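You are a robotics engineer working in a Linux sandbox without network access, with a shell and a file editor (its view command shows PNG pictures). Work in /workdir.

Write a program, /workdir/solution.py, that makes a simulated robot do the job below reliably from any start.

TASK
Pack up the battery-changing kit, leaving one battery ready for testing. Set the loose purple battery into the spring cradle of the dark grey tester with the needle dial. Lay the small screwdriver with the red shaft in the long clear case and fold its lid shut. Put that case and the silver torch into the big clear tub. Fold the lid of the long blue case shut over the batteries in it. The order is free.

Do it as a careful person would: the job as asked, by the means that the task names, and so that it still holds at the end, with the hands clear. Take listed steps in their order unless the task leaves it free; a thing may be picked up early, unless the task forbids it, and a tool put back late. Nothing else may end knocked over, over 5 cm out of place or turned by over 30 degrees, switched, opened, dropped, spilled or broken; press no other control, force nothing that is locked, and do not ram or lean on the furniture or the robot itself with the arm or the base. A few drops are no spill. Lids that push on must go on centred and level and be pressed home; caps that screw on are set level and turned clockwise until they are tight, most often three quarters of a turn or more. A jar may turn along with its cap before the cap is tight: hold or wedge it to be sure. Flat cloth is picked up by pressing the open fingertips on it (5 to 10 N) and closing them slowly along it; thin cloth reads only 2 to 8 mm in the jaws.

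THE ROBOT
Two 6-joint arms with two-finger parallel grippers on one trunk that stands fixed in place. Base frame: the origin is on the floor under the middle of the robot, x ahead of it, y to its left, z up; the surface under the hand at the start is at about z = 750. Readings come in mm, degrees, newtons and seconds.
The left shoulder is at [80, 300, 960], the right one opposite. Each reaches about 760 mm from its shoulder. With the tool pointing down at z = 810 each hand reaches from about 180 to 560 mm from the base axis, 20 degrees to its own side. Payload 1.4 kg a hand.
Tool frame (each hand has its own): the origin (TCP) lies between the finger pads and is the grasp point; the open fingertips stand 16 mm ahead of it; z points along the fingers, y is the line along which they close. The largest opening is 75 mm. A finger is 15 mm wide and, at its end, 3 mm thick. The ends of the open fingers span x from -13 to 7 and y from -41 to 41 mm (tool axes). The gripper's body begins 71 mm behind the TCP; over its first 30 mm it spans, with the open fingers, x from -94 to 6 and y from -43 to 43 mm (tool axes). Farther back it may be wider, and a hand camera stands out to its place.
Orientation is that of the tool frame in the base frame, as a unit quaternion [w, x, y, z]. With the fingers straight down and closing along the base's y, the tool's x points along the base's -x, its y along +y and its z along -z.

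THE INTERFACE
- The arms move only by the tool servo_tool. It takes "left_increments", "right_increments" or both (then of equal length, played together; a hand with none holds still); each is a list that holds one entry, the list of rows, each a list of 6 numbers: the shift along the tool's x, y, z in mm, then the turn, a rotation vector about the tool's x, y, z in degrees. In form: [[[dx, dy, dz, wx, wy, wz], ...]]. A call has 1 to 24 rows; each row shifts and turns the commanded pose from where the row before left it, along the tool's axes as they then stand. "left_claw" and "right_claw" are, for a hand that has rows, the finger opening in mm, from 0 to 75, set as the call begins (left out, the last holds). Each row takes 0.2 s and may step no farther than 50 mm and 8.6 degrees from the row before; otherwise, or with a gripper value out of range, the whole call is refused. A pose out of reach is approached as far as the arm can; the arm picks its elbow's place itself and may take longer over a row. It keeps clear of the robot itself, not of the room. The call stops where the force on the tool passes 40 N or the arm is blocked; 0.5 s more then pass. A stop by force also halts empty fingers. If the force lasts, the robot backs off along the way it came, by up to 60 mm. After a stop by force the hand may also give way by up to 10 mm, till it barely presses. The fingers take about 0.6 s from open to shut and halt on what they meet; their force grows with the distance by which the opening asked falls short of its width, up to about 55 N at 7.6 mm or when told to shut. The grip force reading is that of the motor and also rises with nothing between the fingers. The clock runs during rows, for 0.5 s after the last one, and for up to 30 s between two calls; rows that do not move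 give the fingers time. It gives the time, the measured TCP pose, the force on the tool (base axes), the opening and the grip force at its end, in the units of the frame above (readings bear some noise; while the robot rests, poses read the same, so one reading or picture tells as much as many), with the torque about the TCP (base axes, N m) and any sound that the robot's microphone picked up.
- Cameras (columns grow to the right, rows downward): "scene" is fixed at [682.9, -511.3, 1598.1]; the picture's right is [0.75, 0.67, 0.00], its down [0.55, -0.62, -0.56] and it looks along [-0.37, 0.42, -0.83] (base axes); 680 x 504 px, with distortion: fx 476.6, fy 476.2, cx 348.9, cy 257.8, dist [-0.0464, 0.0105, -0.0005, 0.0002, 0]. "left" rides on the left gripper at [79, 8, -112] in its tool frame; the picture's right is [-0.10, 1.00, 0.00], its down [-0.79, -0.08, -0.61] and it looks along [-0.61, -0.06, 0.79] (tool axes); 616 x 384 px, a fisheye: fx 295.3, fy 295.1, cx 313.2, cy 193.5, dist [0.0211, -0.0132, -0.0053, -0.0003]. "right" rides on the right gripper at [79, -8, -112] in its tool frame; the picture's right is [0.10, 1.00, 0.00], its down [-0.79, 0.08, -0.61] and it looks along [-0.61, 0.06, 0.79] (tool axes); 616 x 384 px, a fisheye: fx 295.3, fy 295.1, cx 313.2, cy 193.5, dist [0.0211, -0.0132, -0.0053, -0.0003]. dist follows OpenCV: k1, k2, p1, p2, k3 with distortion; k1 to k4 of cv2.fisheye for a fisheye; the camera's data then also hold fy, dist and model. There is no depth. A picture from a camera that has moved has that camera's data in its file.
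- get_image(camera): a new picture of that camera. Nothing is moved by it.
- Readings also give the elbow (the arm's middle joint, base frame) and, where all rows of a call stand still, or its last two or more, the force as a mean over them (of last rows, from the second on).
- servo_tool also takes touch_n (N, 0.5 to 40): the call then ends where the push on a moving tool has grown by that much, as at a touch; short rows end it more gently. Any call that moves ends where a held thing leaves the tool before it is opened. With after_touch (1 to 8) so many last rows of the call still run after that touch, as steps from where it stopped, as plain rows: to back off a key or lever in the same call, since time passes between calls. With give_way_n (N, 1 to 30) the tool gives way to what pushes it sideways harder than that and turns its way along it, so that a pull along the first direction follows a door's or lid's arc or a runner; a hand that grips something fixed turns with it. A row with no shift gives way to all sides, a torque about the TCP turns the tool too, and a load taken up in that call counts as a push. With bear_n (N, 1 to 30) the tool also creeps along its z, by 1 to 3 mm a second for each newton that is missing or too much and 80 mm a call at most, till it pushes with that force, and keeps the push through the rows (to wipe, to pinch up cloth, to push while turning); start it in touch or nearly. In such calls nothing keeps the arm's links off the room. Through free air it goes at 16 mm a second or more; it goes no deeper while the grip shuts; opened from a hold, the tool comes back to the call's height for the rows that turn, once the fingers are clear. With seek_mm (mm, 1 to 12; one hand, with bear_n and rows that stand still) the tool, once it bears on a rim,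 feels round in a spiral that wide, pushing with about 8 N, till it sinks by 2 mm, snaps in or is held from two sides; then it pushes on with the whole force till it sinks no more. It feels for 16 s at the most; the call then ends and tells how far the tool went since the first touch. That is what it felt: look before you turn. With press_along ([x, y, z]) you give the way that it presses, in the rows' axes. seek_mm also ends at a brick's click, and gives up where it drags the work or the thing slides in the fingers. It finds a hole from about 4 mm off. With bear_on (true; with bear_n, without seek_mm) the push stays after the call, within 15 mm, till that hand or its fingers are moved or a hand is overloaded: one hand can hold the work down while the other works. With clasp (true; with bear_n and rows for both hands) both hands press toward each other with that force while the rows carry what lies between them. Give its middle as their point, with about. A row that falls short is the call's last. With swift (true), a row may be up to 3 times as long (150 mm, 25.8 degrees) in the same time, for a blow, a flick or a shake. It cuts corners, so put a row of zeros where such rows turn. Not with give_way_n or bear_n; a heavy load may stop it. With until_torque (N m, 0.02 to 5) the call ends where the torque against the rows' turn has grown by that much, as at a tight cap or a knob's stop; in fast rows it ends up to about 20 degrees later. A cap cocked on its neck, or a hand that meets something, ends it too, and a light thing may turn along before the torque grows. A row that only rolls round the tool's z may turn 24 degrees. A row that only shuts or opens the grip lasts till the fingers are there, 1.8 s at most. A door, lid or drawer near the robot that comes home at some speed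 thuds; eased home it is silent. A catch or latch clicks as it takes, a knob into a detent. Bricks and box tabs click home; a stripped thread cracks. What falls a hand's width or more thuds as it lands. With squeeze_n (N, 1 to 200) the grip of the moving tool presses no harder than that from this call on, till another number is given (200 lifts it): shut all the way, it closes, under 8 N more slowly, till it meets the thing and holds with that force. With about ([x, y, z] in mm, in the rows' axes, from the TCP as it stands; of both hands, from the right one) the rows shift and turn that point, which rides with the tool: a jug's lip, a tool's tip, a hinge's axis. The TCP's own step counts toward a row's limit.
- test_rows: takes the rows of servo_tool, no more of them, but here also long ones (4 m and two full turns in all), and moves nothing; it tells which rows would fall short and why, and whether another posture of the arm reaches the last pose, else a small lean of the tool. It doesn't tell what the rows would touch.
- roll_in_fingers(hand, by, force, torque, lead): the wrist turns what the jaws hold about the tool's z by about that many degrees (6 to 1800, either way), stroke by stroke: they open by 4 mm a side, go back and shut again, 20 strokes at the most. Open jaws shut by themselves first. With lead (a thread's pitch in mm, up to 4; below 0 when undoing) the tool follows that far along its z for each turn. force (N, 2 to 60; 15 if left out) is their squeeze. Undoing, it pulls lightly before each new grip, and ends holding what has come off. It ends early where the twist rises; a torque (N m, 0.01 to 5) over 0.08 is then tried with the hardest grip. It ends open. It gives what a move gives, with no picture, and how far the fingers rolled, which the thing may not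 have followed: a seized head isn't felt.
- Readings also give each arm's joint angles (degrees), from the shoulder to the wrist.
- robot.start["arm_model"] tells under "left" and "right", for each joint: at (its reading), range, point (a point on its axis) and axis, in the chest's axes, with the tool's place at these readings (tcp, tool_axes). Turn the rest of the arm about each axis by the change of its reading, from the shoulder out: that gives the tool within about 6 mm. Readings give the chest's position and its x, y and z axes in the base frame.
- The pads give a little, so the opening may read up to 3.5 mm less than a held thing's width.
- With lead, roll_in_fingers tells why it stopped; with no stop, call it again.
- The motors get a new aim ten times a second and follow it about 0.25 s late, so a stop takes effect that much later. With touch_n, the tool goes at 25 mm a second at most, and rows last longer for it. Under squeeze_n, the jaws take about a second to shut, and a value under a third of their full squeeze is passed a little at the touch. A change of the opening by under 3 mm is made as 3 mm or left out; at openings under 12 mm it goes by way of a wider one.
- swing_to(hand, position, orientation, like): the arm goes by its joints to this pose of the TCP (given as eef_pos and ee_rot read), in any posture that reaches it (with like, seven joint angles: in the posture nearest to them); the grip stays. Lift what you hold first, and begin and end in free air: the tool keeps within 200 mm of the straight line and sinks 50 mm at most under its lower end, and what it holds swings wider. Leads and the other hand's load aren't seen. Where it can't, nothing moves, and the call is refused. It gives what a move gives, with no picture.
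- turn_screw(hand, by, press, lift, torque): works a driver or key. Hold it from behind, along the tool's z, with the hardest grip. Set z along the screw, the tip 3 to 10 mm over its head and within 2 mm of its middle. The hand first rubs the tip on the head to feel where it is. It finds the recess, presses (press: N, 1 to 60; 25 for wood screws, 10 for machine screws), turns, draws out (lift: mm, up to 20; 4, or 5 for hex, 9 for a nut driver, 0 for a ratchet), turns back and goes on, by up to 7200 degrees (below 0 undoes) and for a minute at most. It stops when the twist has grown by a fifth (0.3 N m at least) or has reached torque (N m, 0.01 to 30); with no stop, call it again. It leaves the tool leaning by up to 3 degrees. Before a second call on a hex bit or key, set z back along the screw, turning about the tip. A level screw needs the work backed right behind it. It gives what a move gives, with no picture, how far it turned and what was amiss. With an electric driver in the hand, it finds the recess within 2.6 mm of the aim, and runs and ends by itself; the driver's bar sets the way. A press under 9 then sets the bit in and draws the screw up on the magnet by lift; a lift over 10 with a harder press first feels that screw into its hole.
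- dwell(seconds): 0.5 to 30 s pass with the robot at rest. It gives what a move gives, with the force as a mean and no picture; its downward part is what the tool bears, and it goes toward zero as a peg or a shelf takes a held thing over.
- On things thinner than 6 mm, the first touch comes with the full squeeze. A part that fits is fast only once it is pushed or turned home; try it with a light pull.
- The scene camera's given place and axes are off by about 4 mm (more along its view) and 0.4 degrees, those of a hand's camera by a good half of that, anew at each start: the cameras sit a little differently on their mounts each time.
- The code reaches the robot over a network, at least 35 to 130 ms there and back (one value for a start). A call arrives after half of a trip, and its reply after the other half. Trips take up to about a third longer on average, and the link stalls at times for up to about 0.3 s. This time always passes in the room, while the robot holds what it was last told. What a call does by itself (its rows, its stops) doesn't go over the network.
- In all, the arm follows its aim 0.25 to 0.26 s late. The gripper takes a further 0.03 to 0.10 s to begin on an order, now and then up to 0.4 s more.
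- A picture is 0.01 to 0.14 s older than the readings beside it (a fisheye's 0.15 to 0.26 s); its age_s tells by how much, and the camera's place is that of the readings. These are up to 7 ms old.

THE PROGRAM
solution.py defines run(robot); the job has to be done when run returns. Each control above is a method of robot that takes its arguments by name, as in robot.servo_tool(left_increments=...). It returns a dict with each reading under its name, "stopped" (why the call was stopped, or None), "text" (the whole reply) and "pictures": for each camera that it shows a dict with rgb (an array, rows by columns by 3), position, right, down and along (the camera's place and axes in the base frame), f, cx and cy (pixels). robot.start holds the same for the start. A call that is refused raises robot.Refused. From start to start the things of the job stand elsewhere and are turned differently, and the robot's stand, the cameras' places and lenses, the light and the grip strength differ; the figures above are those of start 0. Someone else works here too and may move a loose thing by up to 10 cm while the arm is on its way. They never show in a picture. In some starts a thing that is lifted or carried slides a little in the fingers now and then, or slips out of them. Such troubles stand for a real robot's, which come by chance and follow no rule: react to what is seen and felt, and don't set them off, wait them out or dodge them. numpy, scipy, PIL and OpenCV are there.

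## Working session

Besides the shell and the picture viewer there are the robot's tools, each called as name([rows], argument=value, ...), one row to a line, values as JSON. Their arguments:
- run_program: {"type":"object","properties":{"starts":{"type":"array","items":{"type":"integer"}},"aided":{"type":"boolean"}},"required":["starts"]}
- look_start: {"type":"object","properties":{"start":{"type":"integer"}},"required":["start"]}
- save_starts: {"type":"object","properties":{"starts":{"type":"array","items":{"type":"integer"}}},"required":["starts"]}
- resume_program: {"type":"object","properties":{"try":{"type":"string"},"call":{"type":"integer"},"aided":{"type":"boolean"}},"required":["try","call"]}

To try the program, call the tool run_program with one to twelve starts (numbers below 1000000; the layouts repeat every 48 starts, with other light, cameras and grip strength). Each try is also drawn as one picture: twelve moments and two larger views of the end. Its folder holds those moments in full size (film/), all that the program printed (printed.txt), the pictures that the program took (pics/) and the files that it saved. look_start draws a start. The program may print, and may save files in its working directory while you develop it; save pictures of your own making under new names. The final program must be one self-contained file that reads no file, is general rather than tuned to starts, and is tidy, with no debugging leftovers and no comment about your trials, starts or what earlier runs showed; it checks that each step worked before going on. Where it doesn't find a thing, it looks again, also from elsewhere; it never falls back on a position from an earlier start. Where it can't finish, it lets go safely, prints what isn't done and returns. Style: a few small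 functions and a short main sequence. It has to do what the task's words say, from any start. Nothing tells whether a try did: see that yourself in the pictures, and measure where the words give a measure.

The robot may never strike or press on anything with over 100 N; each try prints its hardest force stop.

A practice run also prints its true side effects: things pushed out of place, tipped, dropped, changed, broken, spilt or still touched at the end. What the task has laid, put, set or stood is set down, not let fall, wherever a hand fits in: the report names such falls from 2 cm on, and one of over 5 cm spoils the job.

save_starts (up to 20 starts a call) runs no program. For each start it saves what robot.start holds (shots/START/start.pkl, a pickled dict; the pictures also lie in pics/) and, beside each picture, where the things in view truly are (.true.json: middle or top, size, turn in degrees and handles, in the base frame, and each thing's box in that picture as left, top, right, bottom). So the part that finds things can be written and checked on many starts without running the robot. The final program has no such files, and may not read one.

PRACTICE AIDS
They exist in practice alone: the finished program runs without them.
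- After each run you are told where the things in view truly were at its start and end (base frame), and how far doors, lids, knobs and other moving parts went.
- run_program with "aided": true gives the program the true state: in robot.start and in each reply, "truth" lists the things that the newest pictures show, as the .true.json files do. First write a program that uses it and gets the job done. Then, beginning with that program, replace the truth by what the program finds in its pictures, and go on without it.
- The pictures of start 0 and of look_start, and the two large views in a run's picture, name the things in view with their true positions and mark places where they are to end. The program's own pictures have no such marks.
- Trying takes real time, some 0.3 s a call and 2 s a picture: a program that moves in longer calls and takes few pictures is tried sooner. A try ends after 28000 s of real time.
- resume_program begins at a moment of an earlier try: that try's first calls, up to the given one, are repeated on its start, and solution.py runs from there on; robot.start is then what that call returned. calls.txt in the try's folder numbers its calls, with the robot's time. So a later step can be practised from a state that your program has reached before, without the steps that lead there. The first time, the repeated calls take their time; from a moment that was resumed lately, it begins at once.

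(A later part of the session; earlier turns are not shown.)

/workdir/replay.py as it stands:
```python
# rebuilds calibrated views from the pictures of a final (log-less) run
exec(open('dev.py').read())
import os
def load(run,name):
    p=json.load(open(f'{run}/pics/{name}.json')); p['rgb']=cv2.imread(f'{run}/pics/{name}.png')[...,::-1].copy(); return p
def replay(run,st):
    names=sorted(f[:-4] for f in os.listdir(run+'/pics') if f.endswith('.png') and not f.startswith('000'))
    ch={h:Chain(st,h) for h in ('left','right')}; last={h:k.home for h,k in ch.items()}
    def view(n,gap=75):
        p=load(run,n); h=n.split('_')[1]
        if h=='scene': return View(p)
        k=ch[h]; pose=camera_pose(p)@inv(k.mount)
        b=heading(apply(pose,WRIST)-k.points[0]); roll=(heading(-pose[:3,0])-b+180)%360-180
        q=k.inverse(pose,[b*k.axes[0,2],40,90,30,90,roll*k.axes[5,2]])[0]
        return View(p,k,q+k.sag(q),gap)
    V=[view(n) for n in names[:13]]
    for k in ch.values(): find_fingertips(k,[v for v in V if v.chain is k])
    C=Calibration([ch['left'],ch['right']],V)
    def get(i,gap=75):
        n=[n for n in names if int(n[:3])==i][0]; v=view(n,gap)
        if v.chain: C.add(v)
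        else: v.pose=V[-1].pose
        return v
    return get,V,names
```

View /workdir/v/a.png

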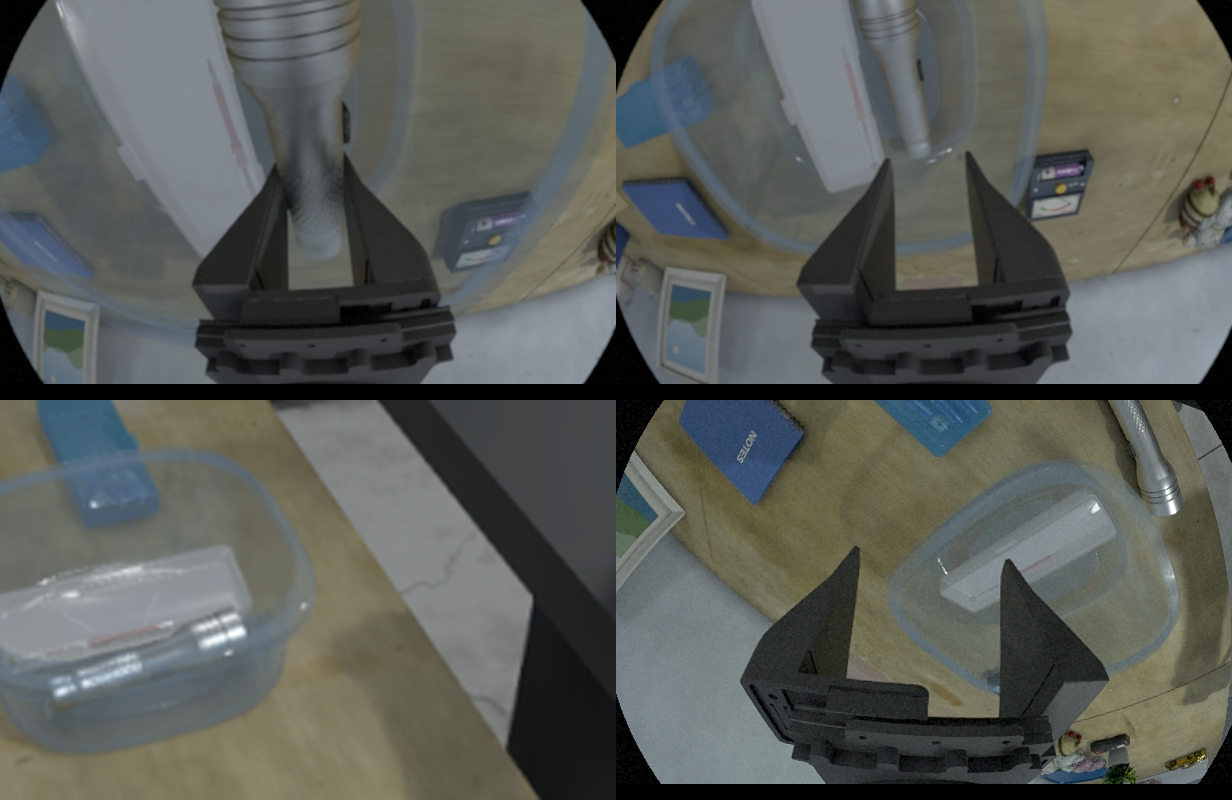

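run_program(starts=[179,180,181,182,183,184,185,186,187,188,189,190], aided=false)

```text
start 179: the program ran to its end; ended at 355 s after 250 calls; force stops 0; side effects: none; picture: runs/058_start179/film.png
truly, at the start (base frame, mm): doubtful battery middle [568.0, 324.0, 757.0], turned 165.0 degrees; tester cradle top [554.0, 116.0, 760.0], turned -90.0 degrees; small screwdriver middle [237.0, 135.0, 757.0], turned 101.0 degrees; clear case top [382.0, 215.0, 754.0], turned 116.0 degrees; clear case lid middle [343.0, 196.0, 804.0], turned to 95.0 degrees (shut 0.0, open 95.0); clear case middle [382.0, 215.0, 759.0], turned 116.0 degrees; clear plastic tub middle [468.0, -108.0, 808.0], turned 95.0 degrees; torch middle [249.0, -183.0, 772.0], turned -110.0 degrees; blue case lid middle [433.0, -371.0, 808.0], turned to 90.0 degrees (shut 0.0, open 95.0); new battery middle [386.0, -307.0, 761.0], turned -91.0 degrees; new battery middle [403.0, -313.0, 761.0], turned 94.0 degrees; new battery middle [370.0, -305.0, 761.0], turned -88.0 degrees; blue case middle [390.0, -371.0, 760.0], turned -90.0 degrees; remote control middle [562.0, 540.0, 763.0], turned -86.0 degrees; plastic pot plant middle [564.0, 634.0, 823.0], turned -90.0 degrees; forward button middle [595.0, 551.0, 777.0], slid to -0.0 (shut 0.0, open 2.0)
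truly, at the end (base frame, mm): doubtful battery middle [556.0, 108.0, 767.0], turned -90.0 degrees; tester cradle top [556.0, 108.0, 760.0], turned -89.0 degrees; small screwdriver middle [444.0, -101.0, 765.0], turned -176.0 degrees; clear case top [469.0, -124.0, 760.0], turned -176.0 degrees; clear case lid middle [469.0, -122.0, 780.0], turned to -0.0 degrees (shut 0.0, open 95.0); clear case middle [469.0, -124.0, 765.0], turned -176.0 degrees; clear plastic tub middle [468.0, -108.0, 808.0], turned 95.0 degrees; torch middle [460.0, -54.0, 776.0], turned 5.0 degrees; blue case lid middle [389.0, -371.0, 775.0], turned to -0.0 degrees (shut 0.0, open 95.0); blue case middle [390.0, -371.0, 760.0], turned -90.0 degrees; yellow duster middle [473.0, -792.0, 751.0], its own corners [[363.0, -699.0, 751.0], [378.0, -896.0, 752.0], [576.0, -881.0, 752.0], [561.0, -685.0, 752.0]], 100% lying open; new battery middle [370.0, -305.0, 761.0], turned -88.0 degrees; new battery middle [386.0, -307.0, 761.0], turned -91.0 degrees; new battery middle [403.0, -313.0, 761.0], turned 94.0 degrees
truly, parts that move: clear case lid turns from 0 (shut) to 95 (open) degrees: 95 at the start, -0 to 95 on the way, -0 at the end; blue case lid turns from 0 (shut) to 95 (open) degrees: 90 at the start, -0 to 90 on the way, -0 at the end; forward button slides from 0 (shut) to 2 (open) mm: -0 at the start, -0 to -0 on the way, -0 at the end; test button slides from 0 (shut) to 3 (open) mm: -0 at the start, -0 to -0 on the way, -0 at the end; tester cradle spring slides from 0 (shut) to 6 (open) mm: -0 at the start, -0 to 3.6 on the way, 2.8 at the end; reverse button slides from 0 (shut) to 2 (open) mm: -0 at the start, -0 to -0 on the way, -0 at the end; tester needle turns from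 -50 (shut) to 50 (open) degrees: -50 at the start, -50 to -50 on the way, -50 at the end; pink case lid turns from 0 (shut) to 95 (open) degrees: -0 at the start, -0 to -0 on the way, -0 at the end
stow_torch: the torch is not where it was

start 180: the program ran to its end; ended at 320 s after 236 calls; force stops 0; side effects: none; picture: runs/058_start180/film.png
truly, at the start (base frame, mm): doubtful battery middle [694.0, 221.0, 757.0], turned 38.0 degrees; tester cradle top [604.0, 88.0, 760.0], turned -90.0 degrees; small screwdriver middle [285.0, 51.0, 757.0], turned 60.0 degrees; clear case top [494.0, 210.0, 754.0], turned -107.0 degrees; clear case lid middle [535.0, 197.0, 804.0], turned to 95.0 degrees (shut 0.0, open 95.0); clear case middle [494.0, 210.0, 759.0], turned -107.0 degrees; clear plastic tub middle [480.0, -129.0, 808.0], turned -90.0 degrees; torch middle [300.0, -195.0, 772.0], turned -91.0 degrees; blue case lid middle [483.0, -399.0, 808.0], turned to 90.0 degrees (shut 0.0, open 95.0); new battery middle [420.0, -333.0, 761.0], turned -88.0 degrees; new battery middle [436.0, -335.0, 761.0], turned -91.0 degrees; new battery middle [453.0, -341.0, 761.0], turned 94.0 degrees; blue case middle [440.0, -399.0, 760.0], turned -90.0 degrees; notebook middle [630.0, -430.0, 756.0], turned -6.0 degrees; tester cradle spring middle [604.0, 113.0, 767.0], slid to -0.0 (shut 0.0, open 6.0); test button middle [628.0, 91.0, 773.0], slid to -0.0 (shut 0.0, open 3.0)
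truly, at the end (base frame, mm): doubtful battery middle [609.0, 80.0, 767.0], turned -87.0 degrees; tester cradle top [608.0, 80.0, 760.0], turned -87.0 degrees; small screwdriver middle [481.0, -128.0, 765.0], turned -180.0 degrees; clear case top [479.0, -119.0, 758.0], turned 0.0 degrees; clear case lid middle [479.0, -119.0, 778.0], turned to -0.0 degrees (shut 0.0, open 95.0); clear case middle [479.0, -119.0, 763.0], turned 0.0 degrees; clear plastic tub middle [480.0, -129.0, 808.0], turned -90.0 degrees; torch middle [476.0, -189.0, 775.0], turned -2.0 degrees; blue case lid middle [439.0, -399.0, 775.0], turned to -0.0 degrees (shut 0.0, open 95.0); blue case middle [440.0, -399.0, 760.0], turned -90.0 degrees; yellow duster middle [523.0, -692.0, 751.0], its own corners [[413.0, -599.0, 751.0], [428.0, -796.0, 752.0], [626.0, -781.0, 752.0], [611.0, -585.0, 752.0]], 100% lying open; new battery middle [420.0, -333.0, 761.0], turned -88.0 degrees; new battery middle [436.0, -335.0, 761.0], turned -91.0 degrees; new battery middle [453.0, -341.0, 761.0], turned 94.0 degrees
truly, parts that move: clear case lid turns from 0 (shut) to 95 (open) degrees: 95 at the start, -0 to 95.1 on the way, -0 at the end; blue case lid turns from 0 (shut) to 95 (open) degrees: 90 at the start, -0 to 90 on the way, -0 at the end; tester cradle spring slides from 0 (shut) to 6 (open) mm: -0 at the start, -0 to 3.6 on the way, 2.8 at the end; test button slides from 0 (shut) to 3 (open) mm: -0 at the start, -0 to -0 on the way, -0 at the end; reverse button slides from 0 (shut) to 2 (open) mm: -0 at the start, -0 to -0 on the way, -0 at the end; forward button slides from 0 (shut) to 2 (open) mm: -0 at the start, -0 to -0 on the way, -0 at the end; tester needle turns from -50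 (shut) to 50 (open) degrees: -50 at the start, -50 to -50 on the way, -50 at the end; pink case lid turns from 0 (shut) to 95 (open) degrees: -0 at the start, -0 to -0 on the way, -0 at the end

start 181: the program ran to its end; ended at 331 s after 243 calls; force stops 0; side effects: none; picture: runs/058_start181/film.png
truly, at the start (base frame, mm): doubtful battery middle [646.0, 253.0, 757.0], turned 75.0 degrees; tester cradle top [604.0, 44.0, 760.0], turned -90.0 degrees; small screwdriver middle [269.0, 178.0, 757.0], turned -112.0 degrees; clear case top [430.0, 212.0, 754.0], turned -85.0 degrees; clear case lid middle [473.0, 216.0, 804.0], turned to 95.0 degrees (shut 0.0, open 95.0); clear case middle [430.0, 212.0, 759.0], turned -85.0 degrees; clear plastic tub middle [588.0, -168.0, 808.0], turned 11.0 degrees; torch middle [296.0, -146.0, 772.0], turned -77.0 degrees; blue case lid middle [483.0, -443.0, 808.0], turned to 90.0 degrees (shut 0.0, open 95.0); new battery middle [420.0, -377.0, 761.0], turned -88.0 degrees; new battery middle [436.0, -379.0, 761.0], turned -91.0 degrees; new battery middle [453.0, -385.0, 761.0], turned 94.0 degrees; blue case middle [440.0, -443.0, 760.0], turned -90.0 degrees; notebook middle [630.0, -480.0, 756.0], turned -6.0 degrees; test button middle [628.0, 47.0, 773.0], slid to -0.0 (shut 0.0, open 3.0); battery tester middle [640.0, 47.0, 764.0], turned -90.0 degrees
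truly, at the end (base frame, mm): doubtful battery middle [609.0, 35.0, 767.0], turned -89.0 degrees; tester cradle top [608.0, 35.0, 760.0], turned -88.0 degrees; small screwdriver middle [583.0, -198.0, 765.0], turned 101.0 degrees; clear case top [598.0, -165.0, 758.0], turned 101.0 degrees; clear case lid middle [599.0, -165.0, 778.0], turned to -0.0 degrees (shut 0.0, open 95.0); clear case middle [598.0, -165.0, 763.0], turned 101.0 degrees; clear plastic tub middle [588.0, -168.0, 808.0], turned 11.0 degrees; torch middle [524.0, -165.0, 776.0], turned -82.0 degrees; blue case lid middle [439.0, -443.0, 775.0], turned to -0.0 degrees (shut 0.0, open 95.0); blue case middle [440.0, -443.0, 760.0], turned -90.0 degrees; new battery middle [420.0, -377.0, 761.0], turned -88.0 degrees; new battery middle [436.0, -379.0, 761.0], turned -91.0 degrees; new battery middle [453.0, -385.0, 761.0], turned 94.0 degrees; yellow duster middle [523.0, -742.0, 751.0], its own corners [[413.0, -649.0, 751.0], [428.0, -846.0, 752.0], [626.0, -831.0, 752.0], [611.0, -635.0, 752.0]], 100% lying open
truly, parts that move: clear case lid turns from 0 (shut) to 95 (open) degrees: 95 at the start, -0 to 95 on the way, -0 at the end; blue case lid turns from 0 (shut) to 95 (open) degrees: 90 at the start, -0 to 90 on the way, -0 at the end; test button slides from 0 (shut) to 3 (open) mm: -0 at the start, -0 to -0 on the way, -0 at the end; reverse button slides from 0 (shut) to 2 (open) mm: -0 at the start, -0 to -0 on the way, -0 at the end; forward button slides from 0 (shut) to 2 (open) mm: -0 at the start, -0 to -0 on the way, -0 at the end; tester cradle spring slides from 0 (shut) to 6 (open) mm: -0 at the start, -0 to 3.5 on the way, 2.8 at the end; tester needle turns from -50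 (shut) to 50 (open) degrees: -50 at the start, -50 to -50 on the way, -50 at the end; pink case lid turns from 0 (shut) to 95 (open) degrees: -0 at the start, -0 to -0 on the way, -0 at the end

start 182: the program ran to its end; ended at 361 s after 266 calls; force stops 0; side effects: none; picture: runs/058_start182/film.png
truly, at the start (base frame, mm): doubtful battery middle [669.0, 171.0, 757.0], turned 56.0 degrees; tester cradle top [654.0, 76.0, 760.0], turned -90.0 degrees; small screwdriver middle [347.0, 150.0, 757.0], turned -89.0 degrees; clear case top [487.0, 179.0, 754.0], turned -177.0 degrees; clear case lid middle [490.0, 136.0, 804.0], turned to 95.0 degrees (shut 0.0, open 95.0); clear case middle [487.0, 179.0, 759.0], turned -177.0 degrees; clear plastic tub middle [581.0, -137.0, 808.0], turned -95.0 degrees; torch middle [344.0, -84.0, 772.0], turned -68.0 degrees; blue case lid middle [533.0, -411.0, 808.0], turned to 90.0 degrees (shut 0.0, open 95.0); new battery middle [470.0, -345.0, 761.0], turned -88.0 degrees; new battery middle [486.0, -347.0, 761.0], turned -91.0 degrees; new battery middle [503.0, -353.0, 761.0], turned 94.0 degrees; blue case middle [490.0, -411.0, 760.0], turned -90.0 degrees; notebook middle [680.0, -480.0, 756.0], turned -6.0 degrees; test button middle [678.0, 79.0, 773.0], slid to -0.0 (shut 0.0, open 3.0); battery tester middle [690.0, 79.0, 764.0], turned -90.0 degrees
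truly, at the end (base frame, mm): doubtful battery middle [659.0, 71.0, 767.0], turned -89.0 degrees; tester cradle top [658.0, 71.0, 760.0], turned -88.0 degrees; small screwdriver middle [569.0, -132.0, 769.0], turned 85.0 degrees; clear case top [592.0, -137.0, 764.0], turned 85.0 degrees; clear case lid middle [592.0, -137.0, 784.0], turned to -0.0 degrees (shut 0.0, open 95.0); clear case middle [592.0, -137.0, 769.0], turned 85.0 degrees; clear plastic tub middle [580.0, -135.0, 808.0], turned -94.0 degrees; torch middle [513.0, -131.0, 776.0], turned 85.0 degrees; blue case lid middle [489.0, -411.0, 775.0], turned to -0.0 degrees (shut 0.0, open 95.0); blue case middle [490.0, -411.0, 760.0], turned -90.0 degrees; new battery middle [470.0, -345.0, 761.0], turned -88.0 degrees; new battery middle [486.0, -347.0, 761.0], turned -91.0 degrees; new battery middle [503.0, -353.0, 761.0], turned 94.0 degrees
truly, parts that move: clear case lid turns from 0 (shut) to 95 (open) degrees: 95 at the start, -0 to 95 on the way, -0 at the end; blue case lid turns from 0 (shut) to 95 (open) degrees: 90 at the start, -0 to 90 on the way, -0 at the end; test button slides from 0 (shut) to 3 (open) mm: -0 at the start, -0 to -0 on the way, -0 at the end; reverse button slides from 0 (shut) to 2 (open) mm: -0 at the start, -0 to -0 on the way, -0 at the end; forward button slides from 0 (shut) to 2 (open) mm: -0 at the start, -0 to -0 on the way, -0 at the end; tester cradle spring slides from 0 (shut) to 6 (open) mm: -0 at the start, -0 to 3.6 on the way, 2.8 at the end; tester needle turns from -50 (shut) to 50 (open) degrees: -50 at the start, -50 to -50 on the way, -50 at the end; pink case lid turns from 0 (shut) to 95 (open) degrees: -0 at the start, -0 to -0 on the way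, -0 at the end

start 183: the program ran to its end; ended at 274 s after 205 calls; force stops 0; side effects: none; picture: runs/058_start183/film.png
truly, at the start (base frame, mm): doubtful battery middle [608.0, 420.0, 757.0], turned -50.0 degrees; tester cradle top [654.0, 281.0, 760.0], turned -90.0 degrees; small screwdriver middle [344.0, 192.0, 757.0], turned 72.0 degrees; clear case top [458.0, 386.0, 754.0], turned 30.0 degrees; clear case lid middle [436.0, 423.0, 804.0], turned to 95.0 degrees (shut 0.0, open 95.0); clear case middle [458.0, 386.0, 759.0], turned 30.0 degrees; clear plastic tub middle [575.0, 66.0, 808.0], turned -180.0 degrees; torch middle [340.0, 4.0, 772.0], turned -90.0 degrees; blue case lid middle [533.0, -206.0, 808.0], turned to 90.0 degrees (shut 0.0, open 95.0); blue case middle [490.0, -206.0, 760.0], turned -90.0 degrees; new battery middle [470.0, -140.0, 761.0], turned -88.0 degrees; new battery middle [486.0, -142.0, 761.0], turned -91.0 degrees; new battery middle [503.0, -148.0, 761.0], turned 94.0 degrees; notebook middle [680.0, -430.0, 756.0], turned -6.0 degrees; remote control middle [662.0, 640.0, 763.0], turned -86.0 degrees; yellow duster middle [573.0, -692.0, 751.0], its own corners [[463.0, -599.0, 751.0], [478.0, -796.0, 752.0], [676.0, -781.0, 752.0], [661.0, -585.0, 752.0]], 100% lying open
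truly, at the end (base frame, mm): doubtful battery middle [654.0, 273.0, 767.0], turned -89.0 degrees; tester cradle top [652.0, 273.0, 760.0], turned -88.0 degrees; small screwdriver middle [564.0, 99.0, 765.0], turned -91.0 degrees; clear case top [587.0, 66.0, 759.0], turned -90.0 degrees; clear case lid middle [586.0, 66.0, 779.0], turned to -0.0 degrees (shut 0.0, open 95.0); clear case middle [587.0, 66.0, 764.0], turned -90.0 degrees; clear plastic tub middle [575.0, 66.0, 808.0], turned -180.0 degrees; torch middle [515.0, 81.0, 776.0], turned -91.0 degrees; blue case lid middle [489.0, -206.0, 775.0], turned to -0.0 degrees (shut 0.0, open 95.0); yellow duster middle [573.0, -692.0, 751.0], its own corners [[463.0, -599.0, 751.0], [478.0, -796.0, 752.0], [676.0, -781.0, 752.0], [661.0, -585.0, 752.0]], 100% lying open
truly, parts that move: clear case lid turns from 0 (shut) to 95 (open) degrees: 95 at the start, -0 to 95 on the way, -0 at the end; blue case lid turns from 0 (shut) to 95 (open) degrees: 90 at the start, -0 to 90 on the way, -0 at the end; tester cradle spring slides from 0 (shut) to 6 (open) mm: -0 at the start, -0 to 3.6 on the way, 2.8 at the end; test button slides from 0 (shut) to 3 (open) mm: -0 at the start, -0 to -0 on the way, -0 at the end; reverse button slides from 0 (shut) to 2 (open) mm: -0 at the start, -0 to -0 on the way, -0 at the end; forward button slides from 0 (shut) to 2 (open) mm: -0 at the start, -0 to -0 on the way, -0 at the end; pink case lid turns from 0 (shut) to 95 (open) degrees: -0 at the start, -0 to -0 on the way, -0 at the end; tester needle turns from -50 (shut) to 50 (open) degrees: -50 at the start, -50 to -50 on the way, -50 at the end

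start 184: the program ran to its end; ended at 547 s after 369 calls; force stops 0; side effects: none; picture: runs/058_start184/film.png
truly, at the start (base frame, mm): doubtful battery middle [645.0, 272.0, 757.0], turned 160.0 degrees; tester cradle top [654.0, 138.0, 760.0], turned -90.0 degrees; small screwdriver middle [336.0, 139.0, 757.0], turned -98.0 degrees; clear case top [483.0, 171.0, 754.0], turned -14.0 degrees; clear case lid middle [493.0, 213.0, 804.0], turned to 95.0 degrees (shut 0.0, open 95.0); clear case middle [483.0, 171.0, 759.0], turned -14.0 degrees; clear plastic tub middle [530.0, -63.0, 808.0], turned -85.0 degrees; torch middle [340.0, -139.0, 772.0], turned -90.0 degrees; blue case lid middle [533.0, -349.0, 808.0], turned to 90.0 degrees (shut 0.0, open 95.0); new battery middle [470.0, -283.0, 761.0], turned -88.0 degrees; new battery middle [486.0, -285.0, 761.0], turned -91.0 degrees; new battery middle [503.0, -291.0, 761.0], turned 94.0 degrees; blue case middle [490.0, -349.0, 760.0], turned -90.0 degrees; test button middle [678.0, 141.0, 773.0], slid to -0.0 (shut 0.0, open 3.0); notebook middle [680.0, -480.0, 756.0], turned -6.0 degrees; battery tester middle [690.0, 141.0, 764.0], turned -90.0 degrees
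truly, at the end (base frame, mm): doubtful battery middle [660.0, 133.0, 767.0], turned -88.0 degrees; tester cradle top [658.0, 133.0, 760.0], turned -88.0 degrees; small screwdriver middle [567.0, -53.0, 771.0], turned 95.0 degrees; clear case top [566.0, -51.0, 764.0], turned 95.0 degrees; clear case lid middle [565.0, -51.0, 784.0], turned to -0.0 degrees (shut 0.0, open 95.0); clear case middle [565.0, -51.0, 769.0], turned 95.0 degrees; clear plastic tub middle [551.0, -51.0, 808.0], turned -83.0 degrees; torch middle [502.0, -56.0, 775.0], turned -84.0 degrees; blue case lid middle [489.0, -349.0, 775.0], turned to -0.0 degrees (shut 0.0, open 95.0); blue case middle [490.0, -349.0, 760.0], turned -90.0 degrees; new battery middle [470.0, -283.0, 761.0], turned -88.0 degrees
truly, parts that move: clear case lid turns from 0 (shut) to 95 (open) degrees: 95 at the start, -0 to 95.1 on the way, -0 at the end; blue case lid turns from 0 (shut) to 95 (open) degrees: 90 at the start, -0 to 90 on the way, -0 at the end; test button slides from 0 (shut) to 3 (open) mm: -0 at the start, -0 to -0 on the way, -0 at the end; reverse button slides from 0 (shut) to 2 (open) mm: -0 at the start, -0 to -0 on the way, -0 at the end; forward button slides from 0 (shut) to 2 (open) mm: -0 at the start, -0 to -0 on the way, -0 at the end; tester cradle spring slides from 0 (shut) to 6 (open) mm: -0 at the start, -0 to 3.6 on the way, 2.8 at the end; tester needle turns from -50 (shut) to 50 (open) degrees: -50 at the start, -50 to -50 on the way, -50 at the end; pink case lid turns from 0 (shut) to 95 (open) degrees: -0 at the start, -0 to -0 on the way, -0 at the end
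stow_case: the clear case slipped out of the fingers
stow_torch: the torch is not where it was

start 185: the program ran to its end; ended at 401 s after 277 calls; force stops 0; side effects: none; picture: runs/058_start185/film.png
truly, at the start (base frame, mm): doubtful battery middle [601.0, 218.0, 757.0], turned 141.0 degrees; tester cradle top [554.0, 34.0, 760.0], turned -90.0 degrees; small screwdriver middle [306.0, 135.0, 757.0], turned -87.0 degrees; clear case top [426.0, 192.0, 754.0], turned -101.0 degrees; clear case lid middle [468.0, 184.0, 804.0], turned to 95.0 degrees (shut 0.0, open 95.0); clear case middle [426.0, 192.0, 759.0], turned -101.0 degrees; clear plastic tub middle [429.0, -170.0, 808.0], turned 2.0 degrees; torch middle [212.0, -186.0, 772.0], turned -84.0 degrees; blue case lid middle [433.0, -453.0, 808.0], turned to 90.0 degrees (shut 0.0, open 95.0); new battery middle [386.0, -389.0, 761.0], turned -91.0 degrees; new battery middle [370.0, -387.0, 761.0], turned -88.0 degrees; new battery middle [403.0, -395.0, 761.0], turned 94.0 degrees; blue case middle [390.0, -453.0, 760.0], turned -90.0 degrees; notebook middle [580.0, -480.0, 756.0], turned -6.0 degrees; plush bee middle [667.0, 467.0, 778.0]; test button middle [578.0, 37.0, 773.0], slid to -0.0 (shut 0.0, open 3.0)
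truly, at the end (base frame, mm): doubtful battery middle [556.0, 29.0, 767.0], turned -88.0 degrees; tester cradle top [556.0, 29.0, 760.0], turned -87.0 degrees; small screwdriver middle [446.0, -171.0, 765.0], turned 93.0 degrees; clear case top [439.0, -170.0, 758.0], turned 93.0 degrees; clear case lid middle [440.0, -170.0, 778.0], turned to -0.0 degrees (shut 0.0, open 95.0); clear case middle [439.0, -170.0, 763.0], turned 93.0 degrees; clear plastic tub middle [429.0, -170.0, 808.0], turned 2.0 degrees; torch middle [368.0, -163.0, 776.0], turned -88.0 degrees; blue case lid middle [389.0, -453.0, 775.0], turned to -0.0 degrees (shut 0.0, open 95.0); blue case middle [390.0, -453.0, 760.0], turned -90.0 degrees; new battery middle [370.0, -387.0, 761.0], turned -88.0 degrees; new battery middle [386.0, -389.0, 761.0], turned -91.0 degrees; new battery middle [403.0, -395.0, 761.0], turned 94.0 degrees; yellow duster middle [473.0, -742.0, 751.0], its own corners [[363.0, -649.0, 751.0], [378.0, -846.0, 752.0], [576.0, -831.0, 752.0], [561.0, -635.0, 752.0]], 100% lying open; plastic pot plant middle [564.0, 684.0, 823.0], turned -90.0 degrees; remote control middle [562.0, 590.0, 763.0], turned -86.0 degrees
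truly, parts that move: clear case lid turns from 0 (shut) to 95 (open) degrees: 95 at the start, -0 to 95 on the way, -0 at the end; blue case lid turns from 0 (shut) to 95 (open) degrees: 90 at the start, -0 to 90 on the way, -0 at the end; test button slides from 0 (shut) to 3 (open) mm: -0 at the start, -0 to -0 on the way, -0 at the end; reverse button slides from 0 (shut) to 2 (open) mm: -0 at the start, -0 to -0 on the way, -0 at the end; forward button slides from 0 (shut) to 2 (open) mm: -0 at the start, -0 to -0 on the way, -0 at the end; tester cradle spring slides from 0 (shut) to 6 (open) mm: -0 at the start, -0 to 3.7 on the way, 2.8 at the end; tester needle turns from -50 (shut) to 50 (open) degrees: -50 at the start, -50 to -50 on the way, -50 at the end

start 186: the program ran to its end; ended at 391 s after 273 calls; force stops 0; side effects: none; picture: runs/058_start186/film.png
truly, at the start (base frame, mm): doubtful battery middle [694.0, 57.0, 757.0], turned -45.0 degrees; tester cradle top [654.0, -45.0, 760.0], turned -90.0 degrees; small screwdriver middle [320.0, -86.0, 757.0], turned -115.0 degrees; clear case top [544.0, 68.0, 754.0], turned 69.0 degrees; clear case lid middle [504.0, 83.0, 804.0], turned to 95.0 degrees (shut 0.0, open 95.0); clear case middle [544.0, 68.0, 759.0], turned 69.0 degrees; clear plastic tub middle [598.0, -238.0, 808.0], turned 1.0 degrees; torch middle [321.0, -425.0, 772.0], turned 100.0 degrees; blue case lid middle [533.0, -532.0, 808.0], turned to 90.0 degrees (shut 0.0, open 95.0); new battery middle [470.0, -466.0, 761.0], turned -88.0 degrees; new battery middle [486.0, -468.0, 761.0], turned -91.0 degrees; new battery middle [503.0, -474.0, 761.0], turned 94.0 degrees; blue case middle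 [490.0, -532.0, 760.0], turned -90.0 degrees; remote control middle [662.0, 540.0, 763.0], turned -86.0 degrees; notebook middle [680.0, -530.0, 756.0], turned -6.0 degrees; reverse button middle [696.0, 534.0, 777.0], slid to -0.0 (shut 0.0, open 2.0)
truly, at the end (base frame, mm): doubtful battery middle [659.0, -48.0, 767.0], turned -89.0 degrees; tester cradle top [660.0, -48.0, 760.0], turned -89.0 degrees; small screwdriver middle [587.0, -208.0, 765.0], turned -90.0 degrees; clear case top [611.0, -238.0, 759.0], turned 91.0 degrees; clear case lid middle [611.0, -238.0, 779.0], turned to -0.0 degrees (shut 0.0, open 95.0); clear case middle [611.0, -238.0, 764.0], turned 91.0 degrees; clear plastic tub middle [598.0, -238.0, 808.0], turned 1.0 degrees; torch middle [542.0, -225.0, 776.0], turned 90.0 degrees; blue case lid middle [489.0, -532.0, 775.0], turned to -0.0 degrees (shut 0.0, open 95.0); new battery middle [470.0, -466.0, 761.0], turned -88.0 degrees; blue case middle [490.0, -532.0, 760.0], turned -90.0 degrees; new battery middle [486.0, -468.0, 761.0], turned -91.0 degrees; new battery middle [503.0, -474.0, 761.0], turned 94.0 degrees
truly, parts that move: clear case lid turns from 0 (shut) to 95 (open) degrees: 95 at the start, -0 to 95 on the way, -0 at the end; blue case lid turns from 0 (shut) to 95 (open) degrees: 90 at the start, -0 to 90 on the way, -0 at the end; reverse button slides from 0 (shut) to 2 (open) mm: -0 at the start, -0 to -0 on the way, -0 at the end; forward button slides from 0 (shut) to 2 (open) mm: -0 at the start, -0 to -0 on the way, -0 at the end; test button slides from 0 (shut) to 3 (open) mm: -0 at the start, -0 to -0 on the way, -0 at the end; tester cradle spring slides from 0 (shut) to 6 (open) mm: -0 at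 the start, -0 to 3.5 on the way, 2.8 at the end; tester needle turns from -50 (shut) to 50 (open) degrees: -50 at the start, -50 to -50 on the way, -50 at the end
stow_case: the clear case slipped out of the fingers

start 187: the program ran to its end; ended at 287 s after 216 calls; force stops 0; side effects: none; picture: runs/058_start187/film.png
truly, at the start (base frame, mm): doubtful battery middle [584.0, 240.0, 757.0], turned -5.0 degrees; tester cradle top [604.0, 168.0, 760.0], turned -90.0 degrees; small screwdriver middle [417.0, 146.0, 757.0], turned 166.0 degrees; clear case top [401.0, 297.0, 754.0], turned 176.0 degrees; clear case lid middle [398.0, 254.0, 804.0], turned to 95.0 degrees (shut 0.0, open 95.0); clear case middle [401.0, 297.0, 759.0], turned 176.0 degrees; clear plastic tub middle [490.0, -41.0, 808.0], turned 96.0 degrees; torch middle [290.0, -109.0, 772.0], turned -90.0 degrees; blue case lid middle [483.0, -319.0, 808.0], turned to 90.0 degrees (shut 0.0, open 95.0); new battery middle [420.0, -253.0, 761.0], turned -88.0 degrees; new battery middle [436.0, -255.0, 761.0], turned -91.0 degrees; blue case middle [440.0, -319.0, 760.0], turned -90.0 degrees; new battery middle [453.0, -261.0, 761.0], turned 94.0 degrees; test button middle [628.0, 171.0, 773.0], slid to -0.0 (shut 0.0, open 3.0); battery tester middle [640.0, 171.0, 764.0], turned -90.0 degrees; notebook middle [630.0, -480.0, 756.0], turned -6.0 degrees
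truly, at the end (base frame, mm): doubtful battery middle [606.0, 159.0, 767.0], turned -89.0 degrees; tester cradle top [605.0, 159.0, 760.0], turned -88.0 degrees; small screwdriver middle [480.0, -37.0, 766.0], turned -175.0 degrees; clear case top [491.0, -60.0, 761.0], turned -175.0 degrees; clear case lid middle [491.0, -57.0, 781.0], turned to -0.0 degrees (shut 0.0, open 95.0); clear case middle [491.0, -59.0, 767.0], turned -175.0 degrees; clear plastic tub middle [490.0, -41.0, 808.0], turned 96.0 degrees; torch middle [466.0, 9.0, 776.0], turned 6.0 degrees; blue case lid middle [439.0, -319.0, 775.0], turned to -0.0 degrees (shut 0.0, open 95.0); yellow duster middle [523.0, -742.0, 751.0], its own corners [[413.0, -649.0, 751.0], [428.0, -846.0, 752.0], [626.0, -831.0, 752.0], [611.0, -635.0, 752.0]], 100% lying open; blue case middle [440.0, -319.0, 760.0], turned -90.0 degrees
truly, parts that move: clear case lid turns from 0 (shut) to 95 (open) degrees: 95 at the start, -0 to 95.1 on the way, -0 at the end; blue case lid turns from 0 (shut) to 95 (open) degrees: 90 at the start, -0 to 90 on the way, -0 at the end; test button slides from 0 (shut) to 3 (open) mm: -0 at the start, -0 to -0 on the way, -0 at the end; tester cradle spring slides from 0 (shut) to 6 (open) mm: -0 at the start, -0 to 3.5 on the way, 2.8 at the end; reverse button slides from 0 (shut) to 2 (open) mm: -0 at the start, -0 to -0 on the way, -0 at the end; forward button slides from 0 (shut) to 2 (open) mm: -0 at the start, -0 to -0 on the way, -0 at the end; tester needle turns from -50 (shut) to 50 (open) degrees: -50 at the start, -50 to -50 on the way, -50 at the end; pink case lid turns from 0 (shut) to 95 (open) degrees: -0 at the start, -0 to -0 on the way, -0 at the end

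start 188: the program ran to its end; ended at 329 s after 250 calls; force stops 0; side effects: none; picture: runs/058_start188/film.png
truly, at the start (base frame, mm): doubtful battery middle [644.0, 367.0, 757.0], turned 1.0 degrees; tester cradle top [604.0, 158.0, 760.0], turned -90.0 degrees; small screwdriver middle [294.0, 85.0, 757.0], turned -124.0 degrees; clear case top [450.0, 234.0, 754.0], turned 111.0 degrees; clear case lid middle [410.0, 218.0, 804.0], turned to 95.0 degrees (shut 0.0, open 95.0); clear case middle [450.0, 234.0, 759.0], turned 111.0 degrees; clear plastic tub middle [514.0, -63.0, 808.0], turned 3.0 degrees; torch middle [275.0, -187.0, 772.0], turned 87.0 degrees; blue case lid middle [483.0, -329.0, 808.0], turned to 90.0 degrees (shut 0.0, open 95.0); new battery middle [420.0, -263.0, 761.0], turned -88.0 degrees; new battery middle [436.0, -265.0, 761.0], turned -91.0 degrees; new battery middle [453.0, -271.0, 761.0], turned 94.0 degrees; blue case middle [440.0, -329.0, 760.0], turned -90.0 degrees; notebook middle [630.0, -480.0, 756.0], turned -6.0 degrees; remote control middle [612.0, 590.0, 763.0], turned -86.0 degrees; reverse button middle [646.0, 584.0, 777.0], slid to -0.0 (shut 0.0, open 2.0)
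truly, at the end (base frame, mm): doubtful battery middle [605.0, 155.0, 767.0], turned -89.0 degrees; tester cradle top [605.0, 155.0, 760.0], turned -89.0 degrees; small screwdriver middle [503.0, -71.0, 765.0], turned -87.0 degrees; clear case top [526.0, -62.0, 758.0], turned 93.0 degrees; clear case lid middle [527.0, -62.0, 778.0], turned to -0.0 degrees (shut 0.0, open 95.0); clear case middle [526.0, -62.0, 763.0], turned 93.0 degrees; clear plastic tub middle [514.0, -63.0, 808.0], turned 3.0 degrees; torch middle [447.0, -65.0, 776.0], turned 93.0 degrees; blue case lid middle [439.0, -329.0, 775.0], turned to -0.0 degrees (shut 0.0, open 95.0); yellow duster middle [523.0, -742.0, 751.0], its own corners [[413.0, -649.0, 751.0], [428.0, -846.0, 752.0], [626.0, -831.0, 752.0], [611.0, -635.0, 752.0]], 100% lying open; blue case middle [440.0, -329.0, 760.0], turned -90.0 degrees; new battery middle [420.0, -263.0, 761.0], turned -88.0 degrees
truly, parts that move: clear case lid turns from 0 (shut) to 95 (open) degrees: 95 at the start, -0 to 95 on the way, -0 at the end; blue case lid turns from 0 (shut) to 95 (open) degrees: 90 at the start, -0 to 90 on the way, -0 at the end; reverse button slides from 0 (shut) to 2 (open) mm: -0 at the start, -0 to -0 on the way, -0 at the end; forward button slides from 0 (shut) to 2 (open) mm: -0 at the start, -0 to -0 on the way, -0 at the end; test button slides from 0 (shut) to 3 (open) mm: -0 at the start, -0 to -0 on the way, -0 at the end; tester cradle spring slides from 0 (shut) to 6 (open) mm: -0 at the start, -0 to 3.6 on the way, 2.8 at the end; pink case lid turns from 0 (shut) to 95 (open) degrees: -0 at the start, -0 to -0 on the way, -0 at the end; tester needle turns from -50 (shut) to 50 (open) degrees: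 -50 at the start, -50 to -50 on the way, -50 at the end

start 189: the program ran to its end; ended at 374 s after 262 calls; force stops 0; side effects: none; picture: runs/058_start189/film.png
truly, at the start (base frame, mm): doubtful battery middle [653.0, 196.0, 757.0], turned -163.0 degrees; tester cradle top [604.0, 84.0, 760.0], turned -90.0 degrees; small screwdriver middle [346.0, 63.0, 757.0], turned -170.0 degrees; clear case top [431.0, 205.0, 754.0], turned -125.0 degrees; clear case lid middle [466.0, 180.0, 804.0], turned to 95.0 degrees (shut 0.0, open 95.0); clear case middle [431.0, 205.0, 759.0], turned -125.0 degrees; clear plastic tub middle [488.0, -109.0, 808.0], turned -1.0 degrees; torch middle [280.0, -252.0, 772.0], turned -96.0 degrees; blue case lid middle [483.0, -403.0, 808.0], turned to 90.0 degrees (shut 0.0, open 95.0); new battery middle [420.0, -337.0, 761.0], turned -88.0 degrees; new battery middle [436.0, -339.0, 761.0], turned -91.0 degrees; new battery middle [453.0, -345.0, 761.0], turned 94.0 degrees; blue case middle [440.0, -403.0, 760.0], turned -90.0 degrees; tester cradle spring middle [604.0, 109.0, 767.0], slid to -0.0 (shut 0.0, open 6.0); notebook middle [630.0, -480.0, 756.0], turned -6.0 degrees; test button middle [628.0, 87.0, 773.0], slid to -0.0 (shut 0.0, open 3.0)
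truly, at the end (base frame, mm): doubtful battery middle [604.0, 80.0, 767.0], turned -88.0 degrees; tester cradle top [603.0, 80.0, 760.0], turned -87.0 degrees; small screwdriver middle [492.0, -112.0, 765.0], turned -90.0 degrees; clear case top [499.0, -109.0, 758.0], turned -90.0 degrees; clear case lid middle [498.0, -109.0, 778.0], turned to -0.0 degrees (shut 0.0, open 95.0); clear case middle [499.0, -109.0, 763.0], turned -90.0 degrees; clear plastic tub middle [488.0, -109.0, 808.0], turned -1.0 degrees; torch middle [422.0, -106.0, 776.0], turned 89.0 degrees; blue case lid middle [439.0, -403.0, 775.0], turned to -0.0 degrees (shut 0.0, open 95.0); blue case middle [440.0, -403.0, 760.0], turned -90.0 degrees; new battery middle [420.0, -337.0, 761.0], turned -88.0 degrees; yellow duster middle [523.0, -742.0, 751.0], its own corners [[413.0, -649.0, 751.0], [428.0, -846.0, 752.0], [626.0, -831.0, 752.0], [611.0, -635.0, 752.0]], 100% lying open; new battery middle [436.0, -339.0, 761.0], turned -91.0 degrees; new battery middle [453.0, -345.0, 761.0], turned 94.0 degrees
truly, parts that move: clear case lid turns from 0 (shut) to 95 (open) degrees: 95 at the start, -0 to 95.3 on the way, -0 at the end; blue case lid turns from 0 (shut) to 95 (open) degrees: 90 at the start, -0 to 90 on the way, -0 at the end; tester cradle spring slides from 0 (shut) to 6 (open) mm: -0 at the start, -0 to 3.6 on the way, 2.8 at the end; test button slides from 0 (shut) to 3 (open) mm: -0 at the start, -0 to -0 on the way, -0 at the end; reverse button slides from 0 (shut) to 2 (open) mm: -0 at the start, -0 to -0 on the way, -0 at the end; forward button slides from 0 (shut) to 2 (open) mm: -0 at the start, -0 to -0 on the way, -0 at the end; tester needle turns from -50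 (shut) to 50 (open) degrees: -50 at the start, -50 to -50 on the way, -50 at the end; pink case lid turns from 0 (shut) to 95 (open) degrees: -0 at the start, -0 to -0 on the way, -0 at the end

start 190: the program ran to its end; ended at 910 s after 652 calls; force stops 0; side effects: none; picture: runs/058_start190/film.png
truly, at the start (base frame, mm): doubtful battery middle [449.0, 289.0, 757.0], turned -167.0 degrees; tester cradle top [554.0, 153.0, 760.0], turned -90.0 degrees; small screwdriver middle [271.0, 300.0, 757.0], turned -145.0 degrees; clear case top [400.0, 186.0, 754.0], turned 0.0 degrees; clear case lid middle [400.0, 229.0, 804.0], turned to 95.0 degrees (shut 0.0, open 95.0); clear case middle [400.0, 186.0, 759.0], turned 0.0 degrees; clear plastic tub middle [510.0, -52.0, 808.0], turned 81.0 degrees; torch middle [304.0, -108.0, 772.0], turned -84.0 degrees; blue case lid middle [433.0, -334.0, 808.0], turned to 90.0 degrees (shut 0.0, open 95.0); new battery middle [403.0, -276.0, 761.0], turned 94.0 degrees; new battery middle [386.0, -270.0, 761.0], turned -91.0 degrees; new battery middle [370.0, -268.0, 761.0], turned -88.0 degrees; blue case middle [390.0, -334.0, 760.0], turned -90.0 degrees; tester cradle spring middle [554.0, 178.0, 767.0], slid to -0.0 (shut 0.0, open 6.0); test button middle [578.0, 156.0, 773.0], slid to -0.0 (shut 0.0, open 3.0); battery tester middle [590.0, 156.0, 764.0], turned -90.0 degrees
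truly, at the end (base frame, mm): doubtful battery middle [553.0, 147.0, 767.0], turned -89.0 degrees; tester cradle top [554.0, 147.0, 760.0], turned -88.0 degrees; small screwdriver middle [306.0, 110.0, 761.0], turned 99.0 degrees; clear case top [334.0, 81.0, 754.0], turned -80.0 degrees; clear case lid middle [333.0, 81.0, 774.0], turned to -0.0 degrees (shut 0.0, open 95.0); clear case middle [334.0, 81.0, 759.0], turned -80.0 degrees; clear plastic tub middle [522.0, -56.0, 808.0], turned 80.0 degrees; torch middle [250.0, -121.0, 772.0], turned -79.0 degrees; blue case lid middle [389.0, -334.0, 775.0], turned to -0.0 degrees (shut 0.0, open 95.0); yellow duster middle [473.0, -742.0, 751.0], its own corners [[363.0, -649.0, 751.0], [378.0, -846.0, 752.0], [576.0, -831.0, 752.0], [561.0, -635.0, 752.0]], 100% lying open; blue case middle [389.0, -334.0, 760.0], turned -90.0 degrees; new battery middle [370.0, -268.0, 761.0], turned -88.0 degrees; new battery middle [386.0, -270.0, 761.0], turned -91.0 degrees; new battery middle [402.0, -276.0, 761.0], turned 94.0 degrees; remote control middle [562.0, 590.0, 763.0], turned -86.0 degrees; notebook middle [580.0, -480.0, 756.0], turned -6.0 degrees
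truly, parts that move: clear case lid turns from 0 (shut) to 95 (open) degrees: 95 at the start, -0 to 95 on the way, -0 at the end; blue case lid turns from 0 (shut) to 95 (open) degrees: 90 at the start, -0 to 90 on the way, -0 at the end; tester cradle spring slides from 0 (shut) to 6 (open) mm: -0 at the start, -0 to 3.5 on the way, 2.8 at the end; test button slides from 0 (shut) to 3 (open) mm: -0 at the start, -0 to -0 on the way, -0 at the end; reverse button slides from 0 (shut) to 2 (open) mm: -0 at the start, -0 to -0 on the way, -0 at the end; forward button slides from 0 (shut) to 2 (open) mm: -0 at the start, -0 to -0 on the way, -0 at the end; tester needle turns from -50 (shut) to 50 (open) degrees: -50 at the start, -50 to -50 on the way, -50 at the end; pink case lid turns from 0 (shut) to 95 (open) degrees: -0 at the start, -0 to -0 on the way, -0 at the end
stow_case: the tub is not where it was
stow_case: the tub is not where it was
stow_case: the tub is not where it was
stow_case: the tub is not where it was
stow_torch: the tub is not where it was
stow_torch: the tub is not where it was
stow_torch: the tub is not where it was
stow_torch: the tub is not where it was
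stow_case: the tub is not where it was
stow_case: the tub is not where it was
stow_case: the tub is not where it was
stow_case: something is in the way of the right hand
stow_torch: the tub is not where it was
stow_torch: the tub is not where it was
stow_torch: the tub is not where it was
stow_torch: the tub is not where it was
Not done: put the clear case into the tub
Not done: put the torch into the tub
```

View /workdir/runs/058_start190/film.png

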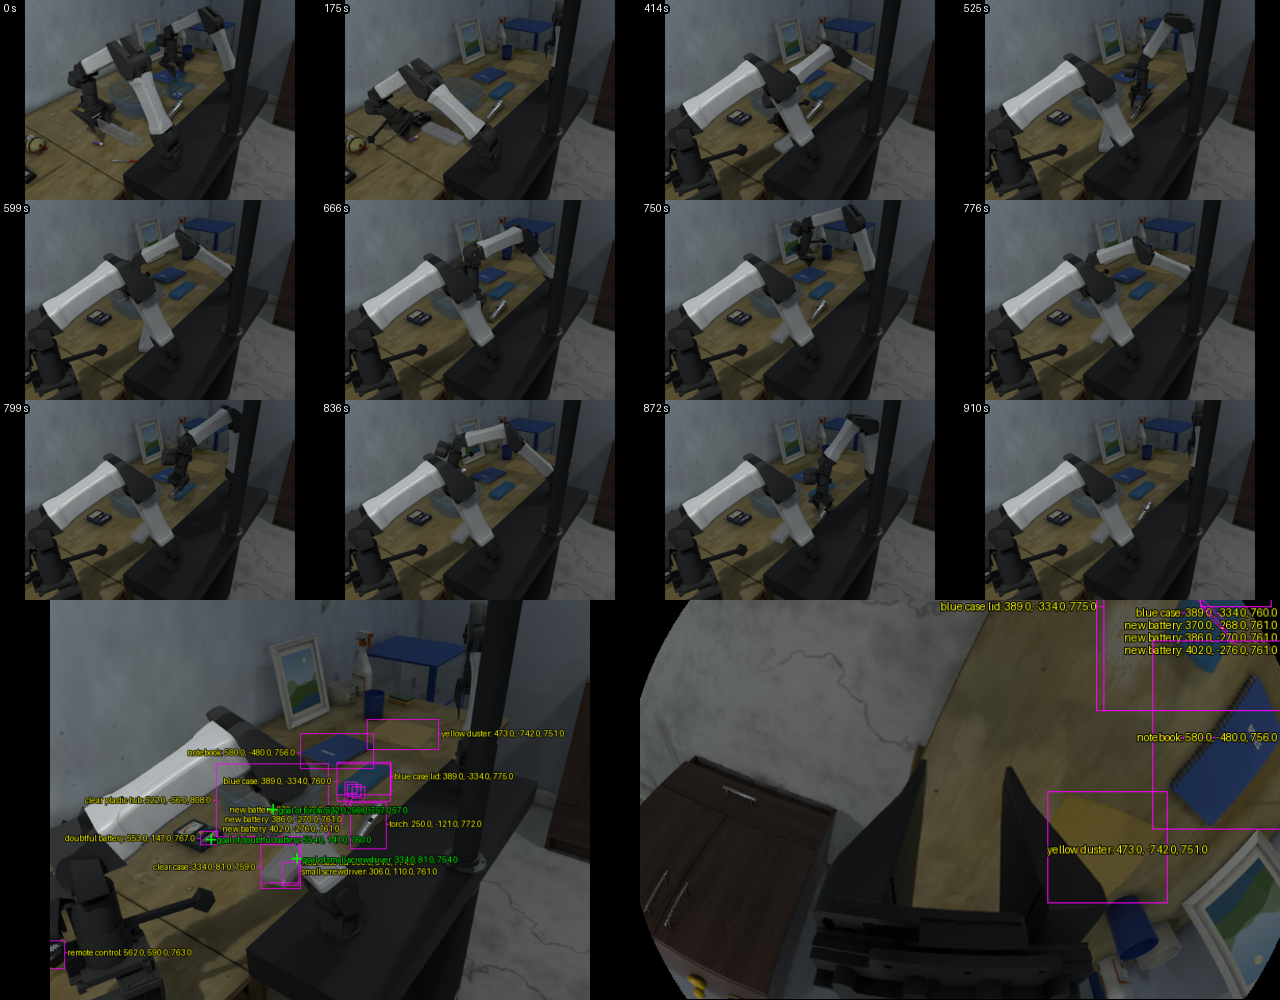

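```bash
cd /workdir; ls runs/058_start190/pics | grep png | sed 's/.png//; s/_left/l/; s/_right/r/; s/_scene/s/' | tr '\n' ' '
```

```text
000l 000r 000s 001r 004r 007r 009r 012r 014r 017l 020l 023l 025l 028l 030l 033s 037r 038s 049r 050s 055l 056s 059l 060s 073l 074s 076l 077s 083l 086l 087s 098l 099s 102l 103s 106l 107s 119l 120s 127l 132l 133s 137l 138s 147l 148s 150l 151s 163l 168l 170l 175l 178l 181l 182s 186l 187s 193l 195l 199l 201l 205l 206s 209l 210s 219l 220s 226l 232r 233s 237r 238s 245r 246s 248r 250r 251s 254r 255s 258r 259s 266r 268r 270r 271s 274r 275s 279r 280s 287r 288s 291r 292s 298r 300r 302r 303s 306r 307s 311r 312s 320r 321s 324r 325s 333r 335r 337r 338s 341r 342s 345r 346s 353r 354s 356r 357s 360r 362r 363s 366r 367s 369r 370s 374r 375s 381r 383r 385r 386s 389r 390s 394r 395s 405r 406s 408r 409s 414r 415s 423r 425r 427r 428s 431r 432s 435r 436s 445r 446s 448r 449s 453r 454s 460r 462r 464r 465s 468r 469s 472r 473s 481r 482s 484r 486r 487s 490r 491s 494r 495s 503r 505r 507r 508s 511r 512s 516r 517s 526r 527s 529r 530s 534r 535s 540r 541s 551r 553r 555r 556s 559r 560s 563r 564s 573r 574s 576r 577s 580r 582r 583s 586r 587s 589r 590s 594r 595s 603r 605r 607r 608s 611r 612s 615r 616s 623r 624s 626r 627s 631r 632s 638r 640r 642r 643s 646r 647s 650r 651s 660r 661s 663r 664s 668r 669s 675r 
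```

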